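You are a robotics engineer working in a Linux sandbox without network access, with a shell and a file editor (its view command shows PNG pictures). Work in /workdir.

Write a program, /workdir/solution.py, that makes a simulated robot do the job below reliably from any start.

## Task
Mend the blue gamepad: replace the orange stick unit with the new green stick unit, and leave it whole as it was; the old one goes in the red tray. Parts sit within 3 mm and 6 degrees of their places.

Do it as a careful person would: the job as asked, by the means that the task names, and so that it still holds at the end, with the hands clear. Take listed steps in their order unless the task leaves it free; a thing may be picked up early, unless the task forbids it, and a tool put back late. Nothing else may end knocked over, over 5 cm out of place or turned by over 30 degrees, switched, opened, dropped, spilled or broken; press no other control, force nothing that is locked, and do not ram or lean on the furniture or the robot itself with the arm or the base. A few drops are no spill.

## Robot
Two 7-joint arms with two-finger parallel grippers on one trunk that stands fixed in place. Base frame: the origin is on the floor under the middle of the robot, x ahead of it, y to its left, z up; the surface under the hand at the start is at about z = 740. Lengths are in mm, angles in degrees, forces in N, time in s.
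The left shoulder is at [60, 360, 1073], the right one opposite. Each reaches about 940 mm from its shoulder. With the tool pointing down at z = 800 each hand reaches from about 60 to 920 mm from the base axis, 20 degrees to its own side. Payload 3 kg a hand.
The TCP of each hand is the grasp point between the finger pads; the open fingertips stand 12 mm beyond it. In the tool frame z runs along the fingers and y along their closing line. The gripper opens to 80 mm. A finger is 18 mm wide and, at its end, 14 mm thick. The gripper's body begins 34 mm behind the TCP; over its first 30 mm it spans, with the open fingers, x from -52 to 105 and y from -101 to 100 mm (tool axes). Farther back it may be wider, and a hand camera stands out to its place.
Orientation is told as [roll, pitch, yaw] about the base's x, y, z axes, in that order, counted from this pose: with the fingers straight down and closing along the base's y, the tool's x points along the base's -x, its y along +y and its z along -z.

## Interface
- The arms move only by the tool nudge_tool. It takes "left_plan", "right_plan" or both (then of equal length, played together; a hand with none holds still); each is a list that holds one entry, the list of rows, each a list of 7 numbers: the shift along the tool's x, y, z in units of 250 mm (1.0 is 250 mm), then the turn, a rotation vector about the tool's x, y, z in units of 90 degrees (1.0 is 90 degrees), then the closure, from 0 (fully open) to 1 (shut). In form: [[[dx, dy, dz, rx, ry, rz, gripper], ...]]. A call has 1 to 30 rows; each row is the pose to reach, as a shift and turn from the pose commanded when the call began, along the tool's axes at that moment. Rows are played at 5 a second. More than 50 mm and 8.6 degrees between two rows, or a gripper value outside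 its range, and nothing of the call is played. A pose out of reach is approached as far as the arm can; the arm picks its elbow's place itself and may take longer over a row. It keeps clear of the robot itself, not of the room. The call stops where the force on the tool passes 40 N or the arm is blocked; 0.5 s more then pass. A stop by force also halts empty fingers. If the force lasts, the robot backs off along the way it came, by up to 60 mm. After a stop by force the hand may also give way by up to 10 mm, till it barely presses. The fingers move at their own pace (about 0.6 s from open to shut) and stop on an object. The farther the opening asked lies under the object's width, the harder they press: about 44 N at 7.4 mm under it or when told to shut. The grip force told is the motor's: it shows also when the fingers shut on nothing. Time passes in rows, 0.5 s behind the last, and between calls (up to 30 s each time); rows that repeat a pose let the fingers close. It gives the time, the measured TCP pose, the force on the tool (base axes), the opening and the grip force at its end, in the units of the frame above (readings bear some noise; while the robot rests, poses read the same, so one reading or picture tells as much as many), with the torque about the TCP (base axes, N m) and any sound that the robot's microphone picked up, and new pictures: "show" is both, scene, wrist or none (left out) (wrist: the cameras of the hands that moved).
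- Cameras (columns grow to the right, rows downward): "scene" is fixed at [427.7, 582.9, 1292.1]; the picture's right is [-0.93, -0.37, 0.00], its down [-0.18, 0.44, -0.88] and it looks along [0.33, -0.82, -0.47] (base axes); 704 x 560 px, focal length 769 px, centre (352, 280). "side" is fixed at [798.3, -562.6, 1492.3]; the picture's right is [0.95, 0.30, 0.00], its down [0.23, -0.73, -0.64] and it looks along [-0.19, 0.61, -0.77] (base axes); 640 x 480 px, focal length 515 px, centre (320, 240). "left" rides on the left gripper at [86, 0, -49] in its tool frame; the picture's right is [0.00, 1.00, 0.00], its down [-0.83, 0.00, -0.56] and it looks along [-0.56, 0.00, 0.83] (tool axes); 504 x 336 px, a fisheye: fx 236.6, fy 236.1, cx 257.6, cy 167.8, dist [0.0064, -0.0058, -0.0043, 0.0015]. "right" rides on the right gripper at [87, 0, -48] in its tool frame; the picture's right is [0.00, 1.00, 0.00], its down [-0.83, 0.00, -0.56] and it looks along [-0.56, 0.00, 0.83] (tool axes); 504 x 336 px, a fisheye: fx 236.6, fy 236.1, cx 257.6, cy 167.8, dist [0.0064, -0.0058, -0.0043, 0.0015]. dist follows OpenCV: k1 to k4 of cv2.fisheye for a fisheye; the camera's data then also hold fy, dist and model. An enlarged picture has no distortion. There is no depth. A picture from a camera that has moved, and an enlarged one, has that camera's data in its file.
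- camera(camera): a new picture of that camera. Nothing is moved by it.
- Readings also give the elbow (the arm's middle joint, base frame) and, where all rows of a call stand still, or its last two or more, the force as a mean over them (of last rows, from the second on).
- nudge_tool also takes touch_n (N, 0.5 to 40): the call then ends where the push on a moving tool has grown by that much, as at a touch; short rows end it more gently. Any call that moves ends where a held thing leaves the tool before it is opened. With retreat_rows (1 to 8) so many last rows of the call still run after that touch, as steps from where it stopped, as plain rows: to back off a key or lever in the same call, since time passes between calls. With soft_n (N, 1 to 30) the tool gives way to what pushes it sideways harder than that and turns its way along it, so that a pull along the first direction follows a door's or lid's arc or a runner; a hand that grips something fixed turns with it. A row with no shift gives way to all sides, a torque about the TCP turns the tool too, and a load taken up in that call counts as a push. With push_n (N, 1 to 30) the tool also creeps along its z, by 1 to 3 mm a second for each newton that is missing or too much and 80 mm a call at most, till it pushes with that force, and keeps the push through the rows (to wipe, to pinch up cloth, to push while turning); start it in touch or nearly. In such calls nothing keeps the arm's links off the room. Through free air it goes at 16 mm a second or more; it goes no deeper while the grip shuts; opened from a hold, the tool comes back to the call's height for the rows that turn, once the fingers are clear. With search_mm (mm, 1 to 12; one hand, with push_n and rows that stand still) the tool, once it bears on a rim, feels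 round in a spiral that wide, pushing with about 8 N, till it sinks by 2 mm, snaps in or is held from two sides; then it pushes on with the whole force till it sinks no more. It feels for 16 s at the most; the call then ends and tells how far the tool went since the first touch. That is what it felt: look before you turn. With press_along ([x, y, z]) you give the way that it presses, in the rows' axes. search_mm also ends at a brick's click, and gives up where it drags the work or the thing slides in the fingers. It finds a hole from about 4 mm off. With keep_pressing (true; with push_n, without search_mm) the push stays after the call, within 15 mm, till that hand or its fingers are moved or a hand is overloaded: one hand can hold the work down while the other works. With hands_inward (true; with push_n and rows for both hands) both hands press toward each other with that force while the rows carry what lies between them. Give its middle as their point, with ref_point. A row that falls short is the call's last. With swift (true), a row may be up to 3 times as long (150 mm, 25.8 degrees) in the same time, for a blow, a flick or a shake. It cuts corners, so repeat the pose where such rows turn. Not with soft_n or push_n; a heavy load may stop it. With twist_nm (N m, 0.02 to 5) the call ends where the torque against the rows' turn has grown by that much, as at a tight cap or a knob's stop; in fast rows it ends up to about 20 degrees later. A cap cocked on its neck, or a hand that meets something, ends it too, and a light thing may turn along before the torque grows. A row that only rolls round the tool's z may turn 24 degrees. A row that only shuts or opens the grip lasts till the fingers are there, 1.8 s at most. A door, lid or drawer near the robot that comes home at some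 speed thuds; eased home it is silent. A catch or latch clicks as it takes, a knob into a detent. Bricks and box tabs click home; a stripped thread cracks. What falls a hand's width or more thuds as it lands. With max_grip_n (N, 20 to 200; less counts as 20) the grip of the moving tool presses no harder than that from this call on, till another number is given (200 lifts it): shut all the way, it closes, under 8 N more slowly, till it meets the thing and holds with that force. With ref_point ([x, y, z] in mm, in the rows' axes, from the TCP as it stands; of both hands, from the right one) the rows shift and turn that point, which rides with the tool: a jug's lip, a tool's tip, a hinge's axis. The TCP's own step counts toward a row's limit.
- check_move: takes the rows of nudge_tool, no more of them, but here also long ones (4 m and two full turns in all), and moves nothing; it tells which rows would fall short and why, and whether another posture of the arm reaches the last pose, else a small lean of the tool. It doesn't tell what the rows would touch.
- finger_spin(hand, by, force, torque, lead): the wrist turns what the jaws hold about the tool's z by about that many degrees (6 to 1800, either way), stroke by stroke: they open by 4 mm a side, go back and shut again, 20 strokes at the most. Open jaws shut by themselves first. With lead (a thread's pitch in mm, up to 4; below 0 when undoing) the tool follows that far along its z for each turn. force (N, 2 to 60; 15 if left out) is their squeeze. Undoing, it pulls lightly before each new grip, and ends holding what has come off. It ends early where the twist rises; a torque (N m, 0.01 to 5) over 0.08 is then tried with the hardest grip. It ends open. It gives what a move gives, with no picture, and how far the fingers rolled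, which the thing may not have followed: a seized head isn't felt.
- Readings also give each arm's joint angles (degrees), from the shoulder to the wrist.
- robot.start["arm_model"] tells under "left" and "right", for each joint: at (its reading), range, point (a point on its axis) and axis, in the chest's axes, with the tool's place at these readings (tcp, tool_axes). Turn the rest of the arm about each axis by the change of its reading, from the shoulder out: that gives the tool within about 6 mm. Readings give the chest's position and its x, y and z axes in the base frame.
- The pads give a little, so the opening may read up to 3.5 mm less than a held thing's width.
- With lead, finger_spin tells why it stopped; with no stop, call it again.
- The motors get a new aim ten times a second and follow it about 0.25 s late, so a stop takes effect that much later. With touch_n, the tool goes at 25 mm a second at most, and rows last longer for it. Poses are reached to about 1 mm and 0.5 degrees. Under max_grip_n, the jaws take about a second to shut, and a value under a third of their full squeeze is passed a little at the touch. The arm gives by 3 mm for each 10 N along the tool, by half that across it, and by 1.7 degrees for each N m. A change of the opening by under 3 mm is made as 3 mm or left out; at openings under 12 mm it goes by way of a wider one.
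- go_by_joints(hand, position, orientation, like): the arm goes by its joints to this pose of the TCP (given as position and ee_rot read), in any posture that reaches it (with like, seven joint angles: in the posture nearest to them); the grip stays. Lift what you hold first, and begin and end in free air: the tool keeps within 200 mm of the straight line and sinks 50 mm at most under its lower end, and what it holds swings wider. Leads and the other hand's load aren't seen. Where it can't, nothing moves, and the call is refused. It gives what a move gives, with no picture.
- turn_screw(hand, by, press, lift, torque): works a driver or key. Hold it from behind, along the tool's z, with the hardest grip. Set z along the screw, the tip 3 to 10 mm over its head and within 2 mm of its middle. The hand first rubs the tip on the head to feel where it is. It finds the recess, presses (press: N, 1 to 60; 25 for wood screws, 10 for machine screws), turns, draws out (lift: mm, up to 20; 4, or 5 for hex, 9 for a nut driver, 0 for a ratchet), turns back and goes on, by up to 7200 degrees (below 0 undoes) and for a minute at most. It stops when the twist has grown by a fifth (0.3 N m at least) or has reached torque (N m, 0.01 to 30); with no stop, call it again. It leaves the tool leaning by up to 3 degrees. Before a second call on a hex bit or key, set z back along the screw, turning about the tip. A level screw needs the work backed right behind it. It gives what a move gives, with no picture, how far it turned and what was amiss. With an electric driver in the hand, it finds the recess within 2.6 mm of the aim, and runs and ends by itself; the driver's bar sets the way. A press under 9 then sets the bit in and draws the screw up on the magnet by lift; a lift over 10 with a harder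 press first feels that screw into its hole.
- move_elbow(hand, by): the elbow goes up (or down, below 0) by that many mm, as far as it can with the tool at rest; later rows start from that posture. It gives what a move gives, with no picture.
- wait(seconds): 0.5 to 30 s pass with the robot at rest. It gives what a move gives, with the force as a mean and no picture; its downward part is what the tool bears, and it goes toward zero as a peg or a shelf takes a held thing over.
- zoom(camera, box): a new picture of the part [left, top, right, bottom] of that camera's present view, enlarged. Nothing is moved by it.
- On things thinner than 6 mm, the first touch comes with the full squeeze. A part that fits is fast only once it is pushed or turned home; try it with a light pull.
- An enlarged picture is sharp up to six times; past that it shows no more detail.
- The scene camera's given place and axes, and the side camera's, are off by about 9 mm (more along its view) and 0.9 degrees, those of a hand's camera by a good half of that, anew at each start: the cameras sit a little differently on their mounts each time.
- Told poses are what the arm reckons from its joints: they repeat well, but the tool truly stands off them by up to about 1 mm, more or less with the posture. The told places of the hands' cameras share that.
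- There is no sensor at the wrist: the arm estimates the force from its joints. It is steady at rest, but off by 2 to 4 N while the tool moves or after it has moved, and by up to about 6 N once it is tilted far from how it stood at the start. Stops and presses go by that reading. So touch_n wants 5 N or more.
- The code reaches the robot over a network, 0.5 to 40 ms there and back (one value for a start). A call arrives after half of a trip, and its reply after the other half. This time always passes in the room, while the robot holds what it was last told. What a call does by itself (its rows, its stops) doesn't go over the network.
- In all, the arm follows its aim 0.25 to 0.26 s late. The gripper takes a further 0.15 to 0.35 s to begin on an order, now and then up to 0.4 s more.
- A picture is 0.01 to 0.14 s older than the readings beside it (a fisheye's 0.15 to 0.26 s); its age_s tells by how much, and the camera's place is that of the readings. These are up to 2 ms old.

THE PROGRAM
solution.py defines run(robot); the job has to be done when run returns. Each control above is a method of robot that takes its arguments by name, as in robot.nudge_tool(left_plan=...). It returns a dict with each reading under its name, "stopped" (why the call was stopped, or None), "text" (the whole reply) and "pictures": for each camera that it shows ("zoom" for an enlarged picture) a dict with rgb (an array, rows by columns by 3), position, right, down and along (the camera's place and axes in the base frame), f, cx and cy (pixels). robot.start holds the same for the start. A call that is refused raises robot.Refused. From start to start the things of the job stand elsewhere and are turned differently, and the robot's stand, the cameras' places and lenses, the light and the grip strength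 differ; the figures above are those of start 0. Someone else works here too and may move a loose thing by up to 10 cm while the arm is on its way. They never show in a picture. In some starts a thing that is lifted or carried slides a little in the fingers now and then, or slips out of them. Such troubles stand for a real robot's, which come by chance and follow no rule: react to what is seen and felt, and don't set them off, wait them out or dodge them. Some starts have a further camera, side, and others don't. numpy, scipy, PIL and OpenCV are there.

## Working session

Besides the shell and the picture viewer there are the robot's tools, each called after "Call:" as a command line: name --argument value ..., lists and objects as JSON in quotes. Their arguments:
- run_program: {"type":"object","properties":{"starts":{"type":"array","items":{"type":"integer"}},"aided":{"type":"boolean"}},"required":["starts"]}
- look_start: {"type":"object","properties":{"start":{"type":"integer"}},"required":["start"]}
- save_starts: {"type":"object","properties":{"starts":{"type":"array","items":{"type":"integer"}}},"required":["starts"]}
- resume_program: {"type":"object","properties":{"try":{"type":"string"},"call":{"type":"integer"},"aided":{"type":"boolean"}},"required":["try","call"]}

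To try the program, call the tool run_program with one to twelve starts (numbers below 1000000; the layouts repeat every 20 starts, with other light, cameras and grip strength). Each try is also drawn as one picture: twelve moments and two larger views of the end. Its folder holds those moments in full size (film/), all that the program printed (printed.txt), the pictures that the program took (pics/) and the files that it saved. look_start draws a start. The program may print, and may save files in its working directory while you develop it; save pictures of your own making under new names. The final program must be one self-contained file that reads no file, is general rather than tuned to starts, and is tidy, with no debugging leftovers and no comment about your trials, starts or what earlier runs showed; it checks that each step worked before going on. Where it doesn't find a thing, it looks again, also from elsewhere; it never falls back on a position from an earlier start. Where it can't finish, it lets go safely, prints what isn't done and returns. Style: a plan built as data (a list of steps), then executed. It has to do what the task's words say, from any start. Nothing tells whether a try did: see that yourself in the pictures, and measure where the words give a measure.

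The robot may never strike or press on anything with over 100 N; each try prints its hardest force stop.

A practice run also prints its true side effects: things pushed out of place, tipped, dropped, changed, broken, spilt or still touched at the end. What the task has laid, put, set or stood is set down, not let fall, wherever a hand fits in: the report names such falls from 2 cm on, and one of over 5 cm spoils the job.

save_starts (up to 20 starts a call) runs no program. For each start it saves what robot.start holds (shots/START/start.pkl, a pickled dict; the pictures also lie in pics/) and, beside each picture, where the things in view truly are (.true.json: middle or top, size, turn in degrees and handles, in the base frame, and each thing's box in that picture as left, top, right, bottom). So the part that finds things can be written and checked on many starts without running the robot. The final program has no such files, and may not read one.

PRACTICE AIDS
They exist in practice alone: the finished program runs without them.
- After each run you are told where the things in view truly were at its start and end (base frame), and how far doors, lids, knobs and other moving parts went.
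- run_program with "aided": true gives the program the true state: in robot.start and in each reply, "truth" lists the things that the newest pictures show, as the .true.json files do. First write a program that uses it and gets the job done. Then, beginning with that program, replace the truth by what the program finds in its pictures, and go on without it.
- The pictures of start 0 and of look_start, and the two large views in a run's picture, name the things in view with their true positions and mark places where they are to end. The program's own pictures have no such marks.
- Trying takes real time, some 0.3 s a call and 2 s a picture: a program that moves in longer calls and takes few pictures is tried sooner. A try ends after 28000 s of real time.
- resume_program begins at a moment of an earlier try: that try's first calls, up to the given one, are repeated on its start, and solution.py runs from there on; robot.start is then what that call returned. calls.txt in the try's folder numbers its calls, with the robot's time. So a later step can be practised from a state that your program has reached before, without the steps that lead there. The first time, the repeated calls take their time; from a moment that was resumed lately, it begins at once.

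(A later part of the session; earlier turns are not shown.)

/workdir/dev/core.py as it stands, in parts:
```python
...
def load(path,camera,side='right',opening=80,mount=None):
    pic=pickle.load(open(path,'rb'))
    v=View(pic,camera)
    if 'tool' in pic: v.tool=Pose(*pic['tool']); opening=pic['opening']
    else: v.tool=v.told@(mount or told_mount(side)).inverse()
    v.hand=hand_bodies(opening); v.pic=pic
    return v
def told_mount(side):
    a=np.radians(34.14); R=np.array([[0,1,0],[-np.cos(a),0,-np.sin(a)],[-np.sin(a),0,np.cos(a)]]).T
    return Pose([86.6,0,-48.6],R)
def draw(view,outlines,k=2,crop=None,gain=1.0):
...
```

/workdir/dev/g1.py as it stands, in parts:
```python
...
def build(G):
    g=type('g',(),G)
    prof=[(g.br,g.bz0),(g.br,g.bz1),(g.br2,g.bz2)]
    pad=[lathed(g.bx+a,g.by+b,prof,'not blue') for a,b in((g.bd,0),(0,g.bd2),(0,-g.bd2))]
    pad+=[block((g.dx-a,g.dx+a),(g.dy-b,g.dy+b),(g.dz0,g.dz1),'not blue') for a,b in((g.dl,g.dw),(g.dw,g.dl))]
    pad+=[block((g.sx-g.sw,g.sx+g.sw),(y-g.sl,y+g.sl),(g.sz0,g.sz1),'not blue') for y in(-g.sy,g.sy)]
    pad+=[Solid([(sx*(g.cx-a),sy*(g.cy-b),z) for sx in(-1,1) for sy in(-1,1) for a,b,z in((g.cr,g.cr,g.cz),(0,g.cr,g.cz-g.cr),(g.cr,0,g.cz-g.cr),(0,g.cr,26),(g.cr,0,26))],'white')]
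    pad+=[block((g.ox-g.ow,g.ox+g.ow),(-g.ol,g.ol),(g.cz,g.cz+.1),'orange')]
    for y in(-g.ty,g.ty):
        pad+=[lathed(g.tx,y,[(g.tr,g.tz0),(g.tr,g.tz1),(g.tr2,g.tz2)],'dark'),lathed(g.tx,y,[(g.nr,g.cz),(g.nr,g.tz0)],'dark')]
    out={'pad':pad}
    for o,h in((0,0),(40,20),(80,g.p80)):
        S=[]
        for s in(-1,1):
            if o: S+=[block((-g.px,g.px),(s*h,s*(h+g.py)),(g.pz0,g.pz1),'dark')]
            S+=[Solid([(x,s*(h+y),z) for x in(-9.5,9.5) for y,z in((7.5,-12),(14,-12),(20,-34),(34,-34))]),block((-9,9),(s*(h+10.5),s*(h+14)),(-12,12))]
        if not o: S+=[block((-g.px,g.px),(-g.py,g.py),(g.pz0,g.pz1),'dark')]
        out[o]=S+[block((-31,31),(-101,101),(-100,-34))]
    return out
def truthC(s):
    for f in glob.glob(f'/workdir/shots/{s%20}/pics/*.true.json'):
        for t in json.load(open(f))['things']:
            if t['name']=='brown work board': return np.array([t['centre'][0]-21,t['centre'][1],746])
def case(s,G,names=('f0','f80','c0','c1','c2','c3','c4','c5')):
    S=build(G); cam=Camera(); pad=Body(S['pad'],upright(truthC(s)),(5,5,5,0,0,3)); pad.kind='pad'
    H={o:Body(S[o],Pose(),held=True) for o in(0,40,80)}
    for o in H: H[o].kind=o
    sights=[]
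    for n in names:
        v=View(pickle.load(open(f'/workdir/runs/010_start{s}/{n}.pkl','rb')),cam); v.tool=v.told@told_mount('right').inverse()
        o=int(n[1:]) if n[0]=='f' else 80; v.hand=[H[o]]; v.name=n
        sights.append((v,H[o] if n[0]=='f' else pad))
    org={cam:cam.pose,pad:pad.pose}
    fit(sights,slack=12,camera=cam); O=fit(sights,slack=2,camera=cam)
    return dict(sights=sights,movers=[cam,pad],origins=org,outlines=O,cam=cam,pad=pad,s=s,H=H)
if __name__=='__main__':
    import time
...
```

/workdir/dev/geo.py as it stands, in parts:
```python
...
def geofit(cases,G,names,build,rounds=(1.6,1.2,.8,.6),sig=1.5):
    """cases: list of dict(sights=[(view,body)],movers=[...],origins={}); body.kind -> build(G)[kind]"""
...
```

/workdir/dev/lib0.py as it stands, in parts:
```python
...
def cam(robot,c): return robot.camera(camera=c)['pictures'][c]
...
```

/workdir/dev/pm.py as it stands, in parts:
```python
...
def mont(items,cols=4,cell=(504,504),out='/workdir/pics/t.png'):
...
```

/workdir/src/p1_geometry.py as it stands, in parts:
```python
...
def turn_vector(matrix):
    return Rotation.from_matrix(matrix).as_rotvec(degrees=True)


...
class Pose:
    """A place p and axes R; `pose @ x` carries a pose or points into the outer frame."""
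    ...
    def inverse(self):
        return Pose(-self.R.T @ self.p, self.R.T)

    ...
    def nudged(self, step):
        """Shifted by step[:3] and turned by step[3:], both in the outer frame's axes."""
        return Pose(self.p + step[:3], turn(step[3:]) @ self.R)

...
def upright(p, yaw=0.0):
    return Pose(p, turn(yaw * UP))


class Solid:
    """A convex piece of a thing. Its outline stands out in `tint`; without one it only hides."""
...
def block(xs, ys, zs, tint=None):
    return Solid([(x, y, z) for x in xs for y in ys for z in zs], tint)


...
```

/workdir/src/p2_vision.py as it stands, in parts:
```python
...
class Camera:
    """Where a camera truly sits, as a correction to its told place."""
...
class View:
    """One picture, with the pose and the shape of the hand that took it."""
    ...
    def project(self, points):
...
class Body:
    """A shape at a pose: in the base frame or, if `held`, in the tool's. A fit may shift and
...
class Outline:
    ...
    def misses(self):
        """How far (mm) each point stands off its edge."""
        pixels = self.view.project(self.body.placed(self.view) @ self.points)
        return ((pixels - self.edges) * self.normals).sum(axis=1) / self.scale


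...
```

View /workdir/pics/t.png

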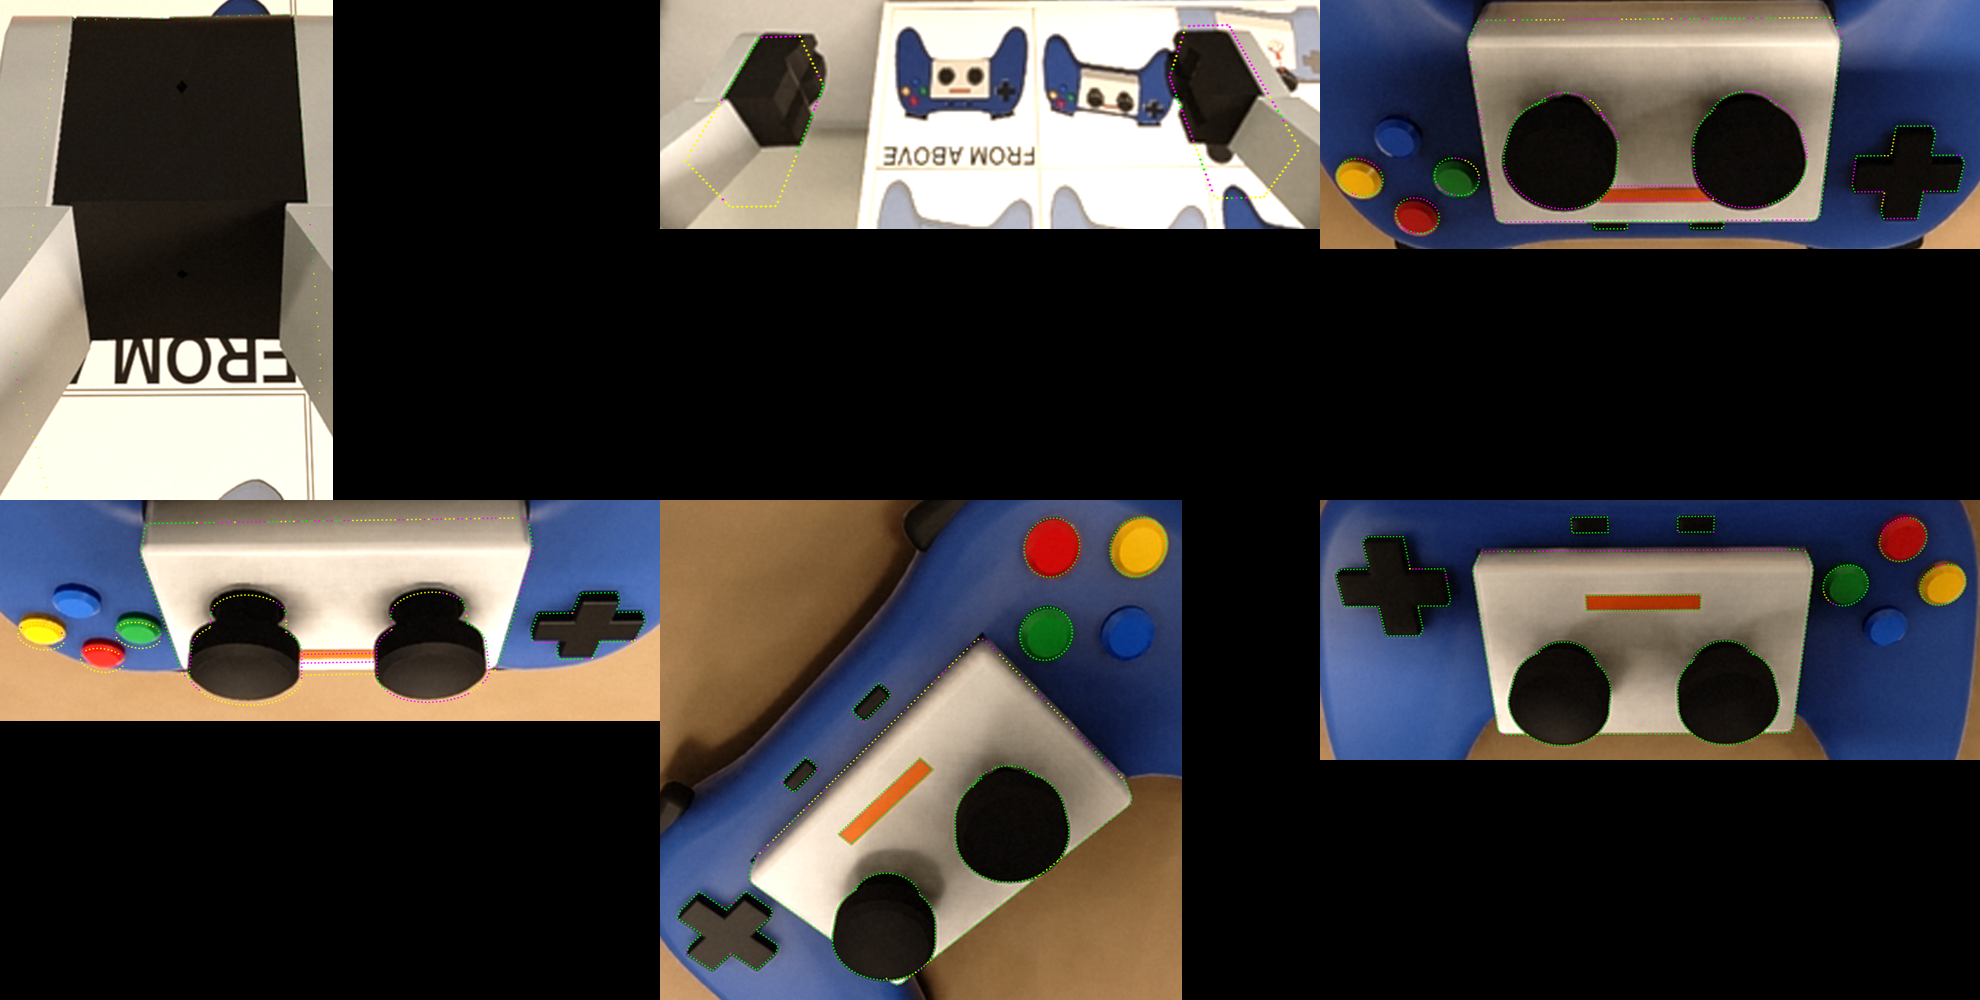

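```bash
cd /workdir; cat > dev/g2.py <<'EOF'
from g1 import *
G.update(json.load(open('/workdir/dev/G1.json')))
cases=[]
for s in (0,1,2,3,7,9,10,12,15,18):
    c=case(s,G,('c0','c1','c2','c3','c4','c5')); cases.append(c)
G=geofit(cases,G,[n for n in G if n not in('cz',) and n[0]!='p'],build,rounds=(1.6,1.2,.8,.8,.6,.6))
json.dump(G,open('/workdir/dev/G2.json','w'))
for c in cases:
    print(c['s'],c['cam'].pose.p,turn_vector(c['cam'].pose.R),c['pad'].pose.p-truthC(c['s']),round(c['pad'].pose.yaw,2),end=' | ')
    # per-view free fit
    for v,b in c['sights']:
        b2=Body(b.solids,b.pose,(2,2,2,1,1,1)); fit([(v,b2)]); d=b2.pose.p+b2.pose.R@[0,0,30]-b.pose.p-[0,0,30]; print(np.round(d,1),end='')
    print()
pickle.dump({c['s']:(c['cam'].pose.p,c['cam'].pose.R) for c in cases},open('/workdir/dev/cams.pkl','wb'))
ims=[]
for c in cases[:6]:
    v=View(pickle.load(open(f'/workdir/runs/010_start{c["s"]}/f0.pkl','rb')),c['cam']); tool=v.told@told_mount('right').inverse()
    k=12; ys=np.arange(-20*k,20*k)/k; zs=np.arange(16*k,-24*k,-1)/k; Y,Z=np.meshgrid(ys,zs)
    uv=v.project(tool@np.stack([np.full_like(Y,9),Y,Z],-1)).astype(np.float32)
    im=cv2.remap(np.clip(v.rgb*1.6,0,255).astype(np.uint8),uv[...,0],uv[...,1],cv2.INTER_CUBIC)
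    for z in range(-20,16,5): cv2.line(im,(0,(16-z)*k),(480,(16-z)*k),(0,255,255) if z else (255,255,0),1)
    for y in range(-15,20,5): cv2.line(im,((y+20)*k,0),((y+20)*k,480),(0,255,255) if y else (255,255,0),1)
    ims.append(im)
mont(ims,3,(480,480))
EOF
python3 dev/g2.py
```

```text
reach 1.6 mad 0.241 inl 0.576 step 1.11
reach 1.2 mad 0.24 inl 0.59 step 0.32
reach 0.8 mad 0.211 inl 0.629 step 0.48
reach 0.8 mad 0.2 inl 0.64 step 0.16
reach 0.6 mad 0.187 inl 0.66 step 0.05
reach 0.6 mad 0.181 inl 0.66 step 0.08
bx=14.37 by=-55.42 bd=10.76 bd2=10.75 br=4.87 br2=3.79? bz0=26.76 bz1=27.40 bz2=28.28? dx=14.45 dy=55.27 dl=11.52 dw=3.90 dz0=25.63 dz1=28.27 sx=28.38 sy=11.28 sl=3.87 sw=1.62 sz0=25.45 sz1=26.08 cx=22.48 cy=35.67 cr=1.07 ox=14.07 ol=12.29 ow=1.82 tx=-3.12 ty=17.94 tr=10.68 tz0=42.26 tz1=48.05 tz2=49.00 tr2=9.78 nr=7.64
0 [2.48 5.03 4.09] [-0.64 -0.23  0.57] [ 0.    0.48 -4.6 ] -0.23 | [ 0.3 -0.3  0.5][ 1.  -0.3 -0.6][-0.1  0.   0.1][-0.  -0.   0.1][0.2 0.  0.1][0.2 1.4 0.6]
1 [ -0.7   -0.79 -11.  ] [ 0.17 -0.25  0.79] [0.36 0.94 0.31] -0.31 | [-0.2  0.1  0.3][ 0.6 -1.  -0.4][ 0.5 -0.4 -0.5][-0.   0.  -0.1][-0.2  0.  -0.3][-0.2  0.1  0. ]
2 [1.32 2.77 6.96] [-0.18 -0.64  0.57] [-0.33 -0.59 -1.64] -1.01 | [ 0.   0.2 -0.9][ 0.4  0.8 -0.1][ 0.1  0.  -0.1][-0.  -0.1  0.1][0. 0. 0.][ 0.3 -0.4  0.2]
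3 [ 4.41 -2.4   3.76] [ 0.11 -0.67  0.03] [0.6  0.59 1.27] -0.76 | [ 0.  0. -0.][-0.1 -0.5 -0.1][0.9 0.5 1. ][-0.4 -0.1 -0.1][-0.4  0.4 -0.9][-0.   0.5  0.4]
7 [-2.62  2.85 -4.42] [-0.3  -0.8   1.07] [ 0.05 -0.44 -0.91] -0.72 | [-0.7  0.2 -0.2][ 0.3  0.1 -0.1][ 0.2  0.  -0.2][ 0.  -0.2 -0. ][-0.3  0.1  0.1][-0.   0.7 -0.7]
9 [ 0.34 -2.51 -3.88] [ 0.27 -0.42  0.43] [ 0.74  0.26 -0.85] -0.13 | [-0.9 -0.3 -1.1][-0.2  1.6 -0. ][-0.  -0.1  1.1][-0.  -0.2  0. ][-0.1  0.1 -0.2][-0.1  0.6 -0.3]
10 [ 2.44  5.32 -4.1 ] [ 0.39 -0.27  0.53] [-0.12  0.05  0.19] -0.36 | [-0.1  0.   0.2][ 0.2 -0.2 -0.1][ 0.7 -0.6 -0. ][-0.   0.4  0.2][ 0.2  0.  -0. ][-0.2  0.4 -0.3]
12 [ 1.72 -2.34  1.68] [-0.17 -0.62  0.59] [-0.36  1.76 -2.01] -0.45 | [-0.1  0.1 -0.1][ 0.4 -0.2 -0.3][ 1.3 -0.4 -0.4][-0.1  0.2  0.2][ 0.4 -0.1  0.4][0.3 1.2 0.6]
15 [ 0.12 -1.47 -1.54] [-0.16 -0.35  0.37] [ 0.28  0.76 -3.54] -0.81 | [-0.4  0.2 -0.7][ 1.4 -0.5 -0.7][ 0.1  0.1 -0.1][0.1 0.  0.1][ 0.1 -0.   0.1][-0.1  2.4  0.2]
18 [ 3.23 -5.09 -6.1 ] [-0.32 -0.15  0.43] [ 0.99 -0.17 -1.43] -0.77 | [-1.1  0.2 -1.1][ 0.5 -0.5 -0.3][-0.1  0.   0.5][ 0.  -0.2 -0.2][-0.2  0.1 -0.2][-0.2  0.9 -0.2]
```

View /workdir/pics/t.png

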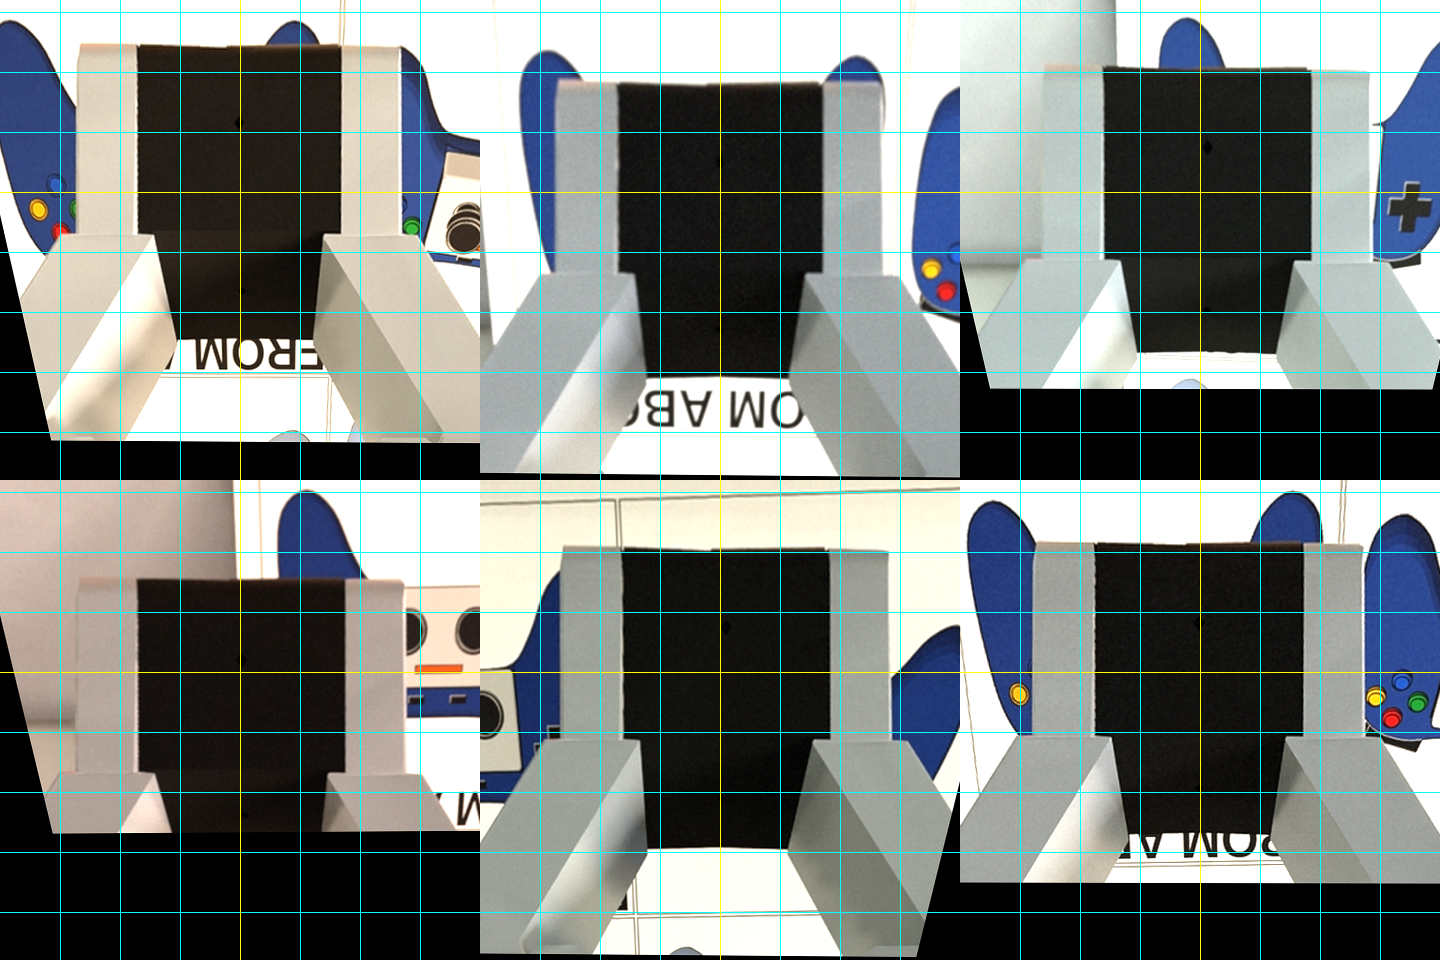

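```bash
cd /workdir; cat > dev/g3.py <<'EOF'
from g1 import *
G.update(json.load(open('/workdir/dev/G1.json')))
S=build(G)
# per-view 6-dof PnP, then hand-eye on the poses
res={}
for s in (0,1,2,3,7,9,10,12,15,18):
    c=case(s,G,('c0','c1','c2','c3','c4','c5')); P=[]
    for v,b in c['sights']:
        b2=Body(b.solids,b.pose,(9,9,9,5,5,5)); fit([(v,b2)],slack=3); fit([(v,b2)]); O=fit([(v,b2)])
        m=O[0].misses()[O[0].weights>.3]
        P.append((v.told,v.eye.inverse()@b2.pose@Pose([0,0,30]),b2.match,np.median(np.abs(m))))
    res[s]=P
    from scipy.optimize import least_squares
    def f(x,show=False):
        M=Pose().nudged(x[:6]); T=Pose(truthC(s)+[0,0,30]).nudged(x[6:12]); r=[]
        for told,rel,_,_ in P:
            W=told@M@rel; r.append(np.r_[W.p-T.p,turn_vector(W.R@T.R.T)*2])
        return np.array(r) if show else np.concatenate(r)
    o=least_squares(f,np.zeros(12)); r=f(o.x,True)
    print(s,'mount',o.x[:6],'pad',o.x[6:],'match',[round(p[2],2) for p in P],'mad',[round(p[3],2) for p in P])
    if s in(0,9): r[:,3:]/=2; print(r)
EOF
python3 dev/g3.py | sed 's/np.float64//g'
```

```text
0 mount [ 2.67  5.63  4.64 -0.95 -0.27  0.44] pad [ 0.04  0.46 -1.71  0.13 -0.02 -0.01] match [(0.91), (0.9), (0.91), (0.84), (0.87), (0.89)] mad [(0.07), (0.1), (0.06), (0.07), (0.08), (0.1)]
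[[ 0.27 -0.18  0.39 -0.07  0.04  0.03]
 [-0.13 -0.16 -0.94 -0.11 -0.06  0.04]
 [-0.22  0.09  0.05 -0.03  0.09 -0.15]
 [-0.1  -0.07  0.13  0.02 -0.04 -0.06]
 [ 0.15 -0.03  0.    0.   -0.12 -0.07]
 [ 0.03  0.36  0.37  0.18  0.09  0.2 ]]
1 mount [-0.43 -0.58 -8.71  0.06 -0.26  0.75] pad [ 0.27  0.67  1.09  0.18 -0.05 -0.29] match [(0.85), (0.85), (0.84), (0.83), (0.92), (0.84)] mad [(0.14), (0.16), (0.11), (0.11), (0.13), (0.11)]
2 mount [ 0.3   2.23 10.01 -0.31 -0.34  0.08] pad [-0.1  -0.53 -2.03  0.07  0.11 -0.31] match [(0.9), (0.88), (0.9), (0.84), (0.93), (0.88)] mad [(0.08), (0.12), (0.07), (0.07), (0.09), (0.09)]
3 mount [ 3.43 -2.26  6.66  0.32 -0.31 -0.35] pad [ 0.5   0.6   0.92  0.13  0.07 -0.32] match [(0.87), (0.88), (0.88), (0.84), (0.89), (0.88)] mad [(0.09), (0.13), (0.09), (0.08), (0.09), (0.1)]
7 mount [-3.48  4.28 -2.68 -0.19 -0.47  0.87] pad [-0.15 -0.31  0.62  0.04  0.01 -0.33] match [(0.86), (0.88), (0.88), (0.87), (0.91), (0.91)] mad [(0.08), (0.1), (0.06), (0.05), (0.09), (0.08)]
9 mount [ 0.64 -1.14 -1.67  0.37 -0.56  0.23] pad [ 0.52  0.61  0.32  0.13 -0.03  0.01] match [(0.87), (0.89), (0.88), (0.86), (0.86), (0.86)] mad [(0.07), (0.1), (0.08), (0.07), (0.09), (0.12)]
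[[-0.31 -0.7  -1.02 -0.11  0.17  0.05]
 [-0.12  1.16  0.04 -0.12 -0.18  0.13]
 [ 0.5  -0.25  1.2   0.07  0.11 -0.08]
 [ 0.03 -0.23  0.12  0.   -0.09 -0.07]
 [-0.31 -0.14 -0.16  0.   -0.08 -0.15]
 [ 0.21  0.17 -0.19  0.16  0.08  0.12]]
10 mount [ 3.02  4.89 -1.61  0.15 -0.41  0.43] pad [-0.08  0.02  0.8   0.18 -0.02 -0.32] match [(0.88), (0.87), (0.91), (0.83), (0.91), (0.85)] mad [(0.09), (0.11), (0.1), (0.09), (0.11), (0.12)]
12 mount [ 1.46 -0.3   3.43  0.26 -0.48  0.41] pad [-0.15  1.76 -0.61  0.2  -0.02 -0.31] match [(0.87), (0.87), (0.89), (0.86), (0.93), (0.89)] mad [(0.1), (0.11), (0.06), (0.07), (0.08), (0.1)]
15 mount [-0.58  0.89 -2.54 -0.36 -0.06 -0.02] pad [ 0.1   0.87  1.14  0.15  0.16 -0.26] match [(0.88), (0.9), (0.88), (0.87), (0.93), (0.89)] mad [(0.07), (0.11), (0.08), (0.07), (0.09), (0.1)]
18 mount [ 3.16 -3.88 -5.35 -0.6  -0.1   0.14] pad [ 0.6  -0.11  1.34  0.12 -0.01 -0.4 ] match [(0.88), (0.9), (0.87), (0.86), (0.89), (0.86)] mad [(0.07), (0.11), (0.08), (0.08), (0.09), (0.12)]
```

```bash
cd /workdir; python3 - <<'EOF'
s=open('dev/g1.py').read()
s=s.replace("for y,z in((7.5,-12),(14,-12),(20,-34),(34,-34))]),block((-9,9),(s*(h+10.5),s*(h+14)),(-12,12))]","for y,z in((7,g.pz0),(15,g.pz0),(24,-34),(33,-34))]),block((-8.5,8.5),(s*(h+9.5),s*(h+13.5)),(-4,11.5))]")
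s=s.replace("pad+=[Solid([(sx*(g.cx-a),sy*(g.cy-b),z) for sx in(-1,1) for sy in(-1,1) for a,b,z in((g.cr,g.cr,g.cz),(0,g.cr,g.cz-g.cr),(g.cr,0,g.cz-g.cr),(0,g.cr,26),(g.cr,0,26))],'white')]",
"pad+=[Solid([(sx*(g.cx-a),sy*(g.cy-b),z) for sx in(-1,1) for sy in(-1,1) for a,b,z in((g.cr,g.cr,g.cz),(0,g.cr,g.cz-g.cr),(g.cr,0,g.cz-g.cr),(0,g.cr,15),(g.cr,0,15))],'white'),block((22.3,30),(-40,40),(15,25.3)),block((-20,22),(35.3,40),(15,25.3)),block((-20,22),(-35.3,-40),(15,25.3))]")
open('dev/g1.py','w').write(s)
EOF
cat > dev/g4.py <<'EOF'
from g1 import *
G.update(json.load(open('/workdir/dev/G1.json'))); G.update(py=8.6,pz0=-4.5,pz1=11.8,p80=40)
def case2(s,G,names=('f0','f80','f40','c0','c1','c2','c3','c4','c5')):
    S=build(G); cam=Camera(); H={o:Body(S[o],Pose(),held=True) for o in(0,40,80)}
    for o in H: H[o].kind=o
    sights=[]; org={cam:cam.pose}
    for n in names:
        v=View(pickle.load(open(f'/workdir/runs/010_start{s}/{n}.pkl','rb')),cam); v.tool=v.told@told_mount('right').inverse()
        o=int(n[1:]) if n[0]=='f' else 80; v.hand=[H[o]]; v.name=n
        if n[0]=='f': b=H[o]
        else: b=Body(S['pad'],upright(truthC(s)),(5,5,5,0,0,3)); b.kind='pad'; org[b]=b.pose
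        sights.append((v,b))
    fit(sights,slack=12,camera=cam); fit(sights,slack=3,camera=cam);  O=fit(sights,camera=cam)
    return dict(sights=sights,movers=list(org),origins=org,outlines=O,cam=cam,s=s,H=H)
def rep(c):
    P=np.array([np.r_[b.pose.p-truthC(c['s']),b.pose.yaw] for v,b in c['sights'] if b.kind=='pad'])
    print(c['s'],c['cam'].pose.p,turn_vector(c['cam'].pose.R),'pad',P.mean(0),P.std(0),[round(float(b.match),2) for b in c['H'].values()])
if __name__=='__main__':
    cases=[case2(s,G) for s in (0,1,2,3,7,9,10,12,15,18)]
    for c in cases:
        rep(c)
        for m in c['movers'][1:]: m.leeway=np.array([.3,.3,.25,.05,.05,.15])
    G=geofit(cases,G,[n for n in G if n not in('cz','p80')],build,rounds=(1.2,1.2,.8,.8,.6,.6,.6))
    json.dump(G,open('/workdir/dev/G4.json','w'))
    for s in (0,1,2,3,7,9,10,12,15,18): rep(case2(s,G))
    c=cases[0]; mont([draw(v,c['outlines'],3,crop=10,gain=1.3) for v,_ in c['sights'] if v.name in('f0','f80','f40','c1','c3','c5')],3,(660,420))
EOF
python3 dev/g4.py
```

```text
0 [2.48 6.89 5.6 ] [-0.83 -0.28  0.45] pad [ 0.4   0.91 -1.85 -0.03] [1.05 0.71 0.41 0.1 ] [0.57, 0.74, 0.68]
1 [-0.9   0.29 -5.73] [ 0.22 -0.16  0.55] pad [ 0.93  1.55 -0.93 -0.08] [1.97 1.   0.45 0.15] [0.47, 0.77, 0.71]
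2 [0.02 1.4  6.74] [-0.23 -0.25 -0.05] pad [-0.58 -1.76 -0.34 -0.16] [2.14 1.54 0.59 0.13] [0.96, 0.41, 0.27]
3 [ 3.71 -1.55  9.78] [ 0.49 -0.4  -0.31] pad [ 1.04  1.48 -1.28 -0.42] [1.8  1.05 0.71 0.15] [0.32, 0.63, 0.67]
7 [-3.22  4.73  0.23] [-0.13 -0.54  0.96] pad [ 0.33  0.54 -1.36 -0.44] [1.8  0.91 0.35 0.11] [0.47, 0.65, 0.67]
9 [ 0.67 -0.04  0.79] [ 0.47 -0.62  0.3 ] pad [ 1.09  1.44 -0.99 -0.1 ] [1.87 1.03 0.77 0.1 ] [0.57, 0.73, 0.65]
10 [3.13 5.87 1.56] [ 0.29 -0.54  0.52] pad [ 0.59  0.96 -1.19 -0.46] [2.06 1.13 0.37 0.1 ] [0.45, 0.65, 0.66]
12 [0.92 1.08 5.73] [ 0.44 -0.48  0.37] pad [ 0.52  2.5  -1.77 -0.28] [1.72 1.13 0.56 0.11] [0.48, 0.68, 0.72]
15 [-0.35  0.92  1.38] [-0.24 -0.23  0.1 ] pad [ 0.8   1.74 -1.98 -0.43] [1.79 1.35 0.51 0.12] [0.47, 0.65, 0.75]
18 [ 3.53 -3.37 -1.8 ] [-0.52 -0.22  0.23] pad [ 1.2   0.9  -1.1  -0.53] [2.04 1.21 0.64 0.08] [0.46, 0.62, 0.68]
reach 1.2 mad 0.101 inl 0.851 step 0.63
reach 1.2 mad 0.079 inl 0.896 step 0.67
reach 0.8 mad 0.074 inl 0.922 step 0.33
reach 0.8 mad 0.073 inl 0.926 step 0.24
reach 0.6 mad 0.072 inl 0.928 step 0.11
reach 0.6 mad 0.072 inl 0.927 step 0.08
reach 0.6 mad 0.072 inl 0.926 step 0.05
bx=14.09 by=-54.51 bd=10.60 bd2=10.59 br=4.83 br2=3.41? bz0=26.87 bz1=27.30 bz2=28.67 dx=14.11 dy=54.58 dl=11.32 dw=3.79 dz0=25.46 dz1=28.24 sx=27.94 sy=11.11 sl=3.86 sw=1.61 sz0=25.68 sz1=26.06 cx=21.93 cy=35.15 cr=0.97 ox=13.82 ol=12.11 ow=1.77 tx=-3.10 ty=17.66 tr=10.52 tz0=42.18 tz1=47.79 tz2=49.09 tr2=9.00 nr=7.57 px=7.33 py=8.64 pz0=-6.32 pz1=10.94
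0 [2.6 6.6 3.1] [-0.77 -0.29  0.49] pad [ 0.08  0.22 -0.58 -0.11] [0.29 0.18 0.58 0.11] [0.96, 0.66, 0.64]
1 [-1.1  -0.27 -8.13] [ 0.17 -0.1   0.47] pad [0.55 0.86 0.41 0.  ] [0.73 0.42 0.36 0.15] [0.97, 0.67, 0.53]
2 [-0.12  3.87  8.76] [-0.23 -0.27 -0.02] pad [ 0.11 -0.43 -0.43 -0.23] [0.68 0.38 0.47 0.11] [0.97, 0.65, 0.6]
3 [ 3.47 -2.09  7.36] [ 0.47 -0.31 -0.4 ] pad [ 0.73  0.79 -0.02 -0.33] [0.6  0.44 0.63 0.15] [1.0, 0.66, 0.57]
7 [-3.88  4.4  -2.23] [-0.1  -0.34  0.75] pad [ 0.08 -0.14 -0.11 -0.19] [0.63 0.21 0.14 0.12] [0.99, 0.7, 0.58]
9 [ 0.53 -0.49 -2.04] [ 0.55 -0.56  0.26] pad [ 0.72  0.6   0.36 -0.08] [0.42 0.55 0.68 0.09] [0.96, 0.68, 0.63]
10 [ 2.5   5.49 -1.15] [ 0.36 -0.31  0.29] pad [ 0.26  0.17  0.12 -0.19] [0.67 0.38 0.15 0.09] [0.96, 0.71, 0.61]
12 [0.59 0.64 3.17] [ 0.47 -0.36  0.25] pad [ 0.21  1.76 -0.49 -0.16] [0.61 0.46 0.48 0.1 ] [0.97, 0.69, 0.64]
15 [-1.21  0.55 -1.24] [-0.19  0.04 -0.19] pad [ 0.53  0.98 -0.68 -0.1 ] [0.48 0.59 0.54 0.1 ] [0.97, 0.67, 0.66]
18 [ 2.97 -3.8  -4.65] [-0.43 -0.04  0.04] pad [ 0.85  0.06  0.22 -0.32] [0.54 0.37 0.53 0.08] [0.99, 0.68, 0.59]
```

View /workdir/pics/t.png

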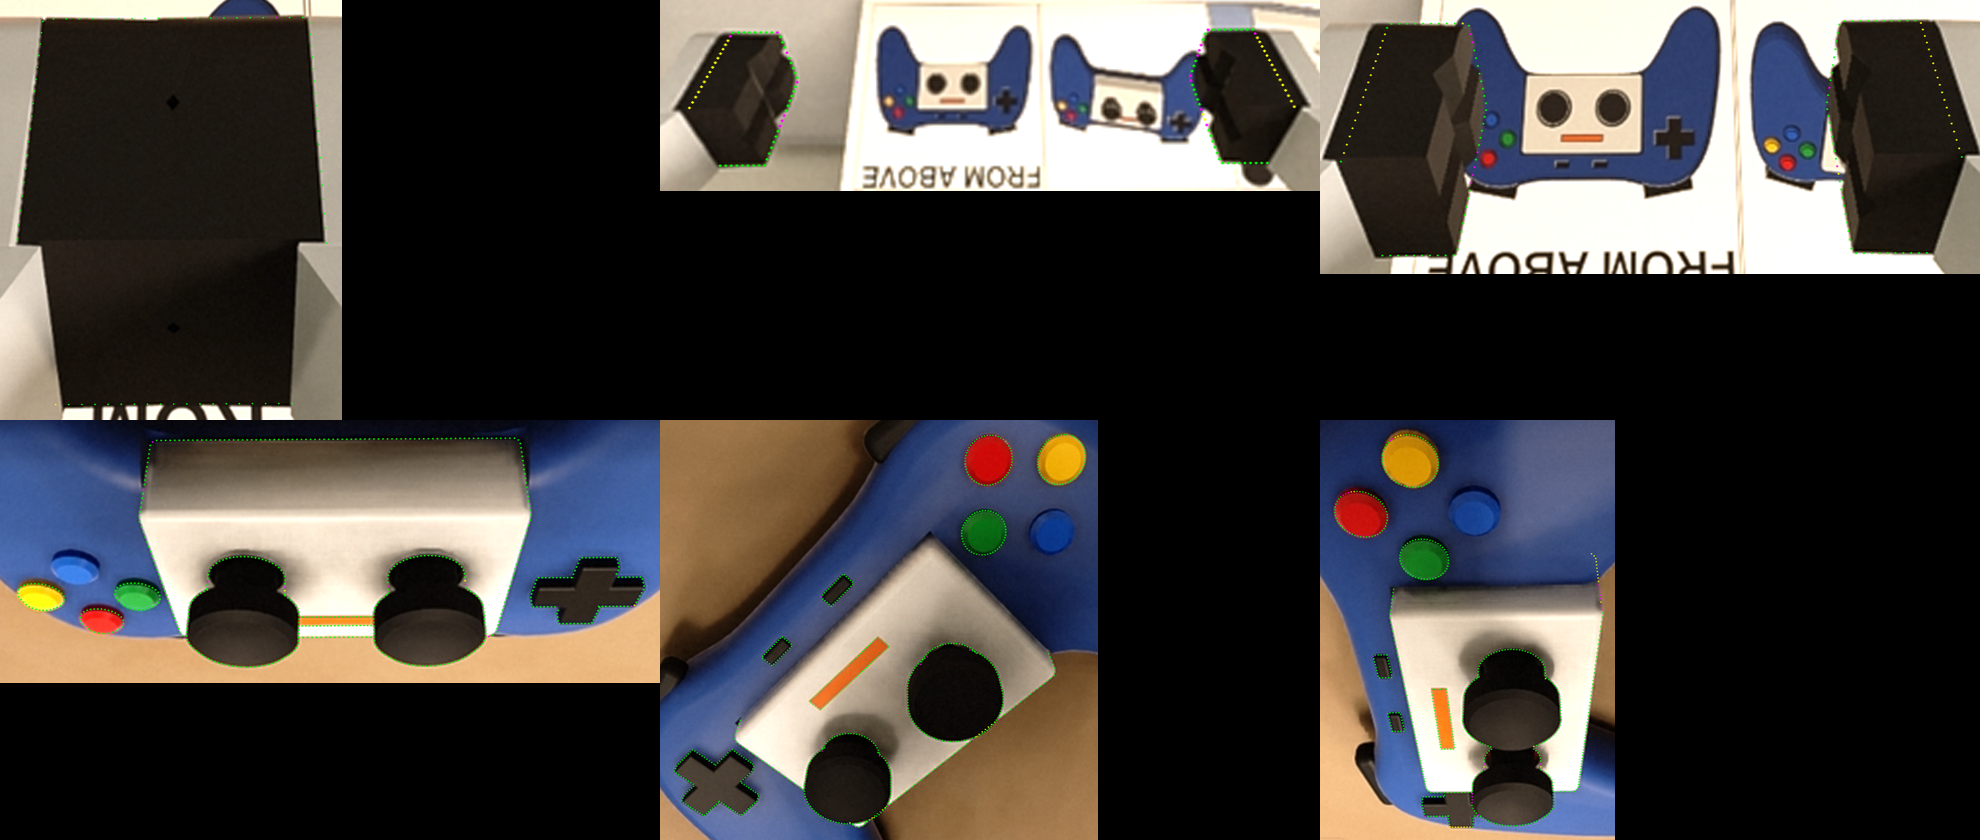

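```bash
cd /workdir; cat > dev/o1.py <<'EOF'
from g1 import *
ims=[]
for s in (0,1,2,3,7,9,10,12,15):
    v=View(pickle.load(open(f'/workdir/runs/010_start{s}/f80_raw.pkl','rb')),Camera())
    X,Y=np.meshgrid(np.arange(950,450,-1.),np.arange(450,-450,-1.),indexing='ij')
    uv=v.project(np.stack([X,Y,np.full_like(X,750)],-1)).astype(np.float32)
    ims.append((str(s),cv2.remap(v.rgb.astype(np.uint8),uv[...,0],uv[...,1],cv2.INTER_LINEAR)))
mont(ims,3,(660,367))
EOF
python3 dev/o1.py
```

```text
(no output)
```

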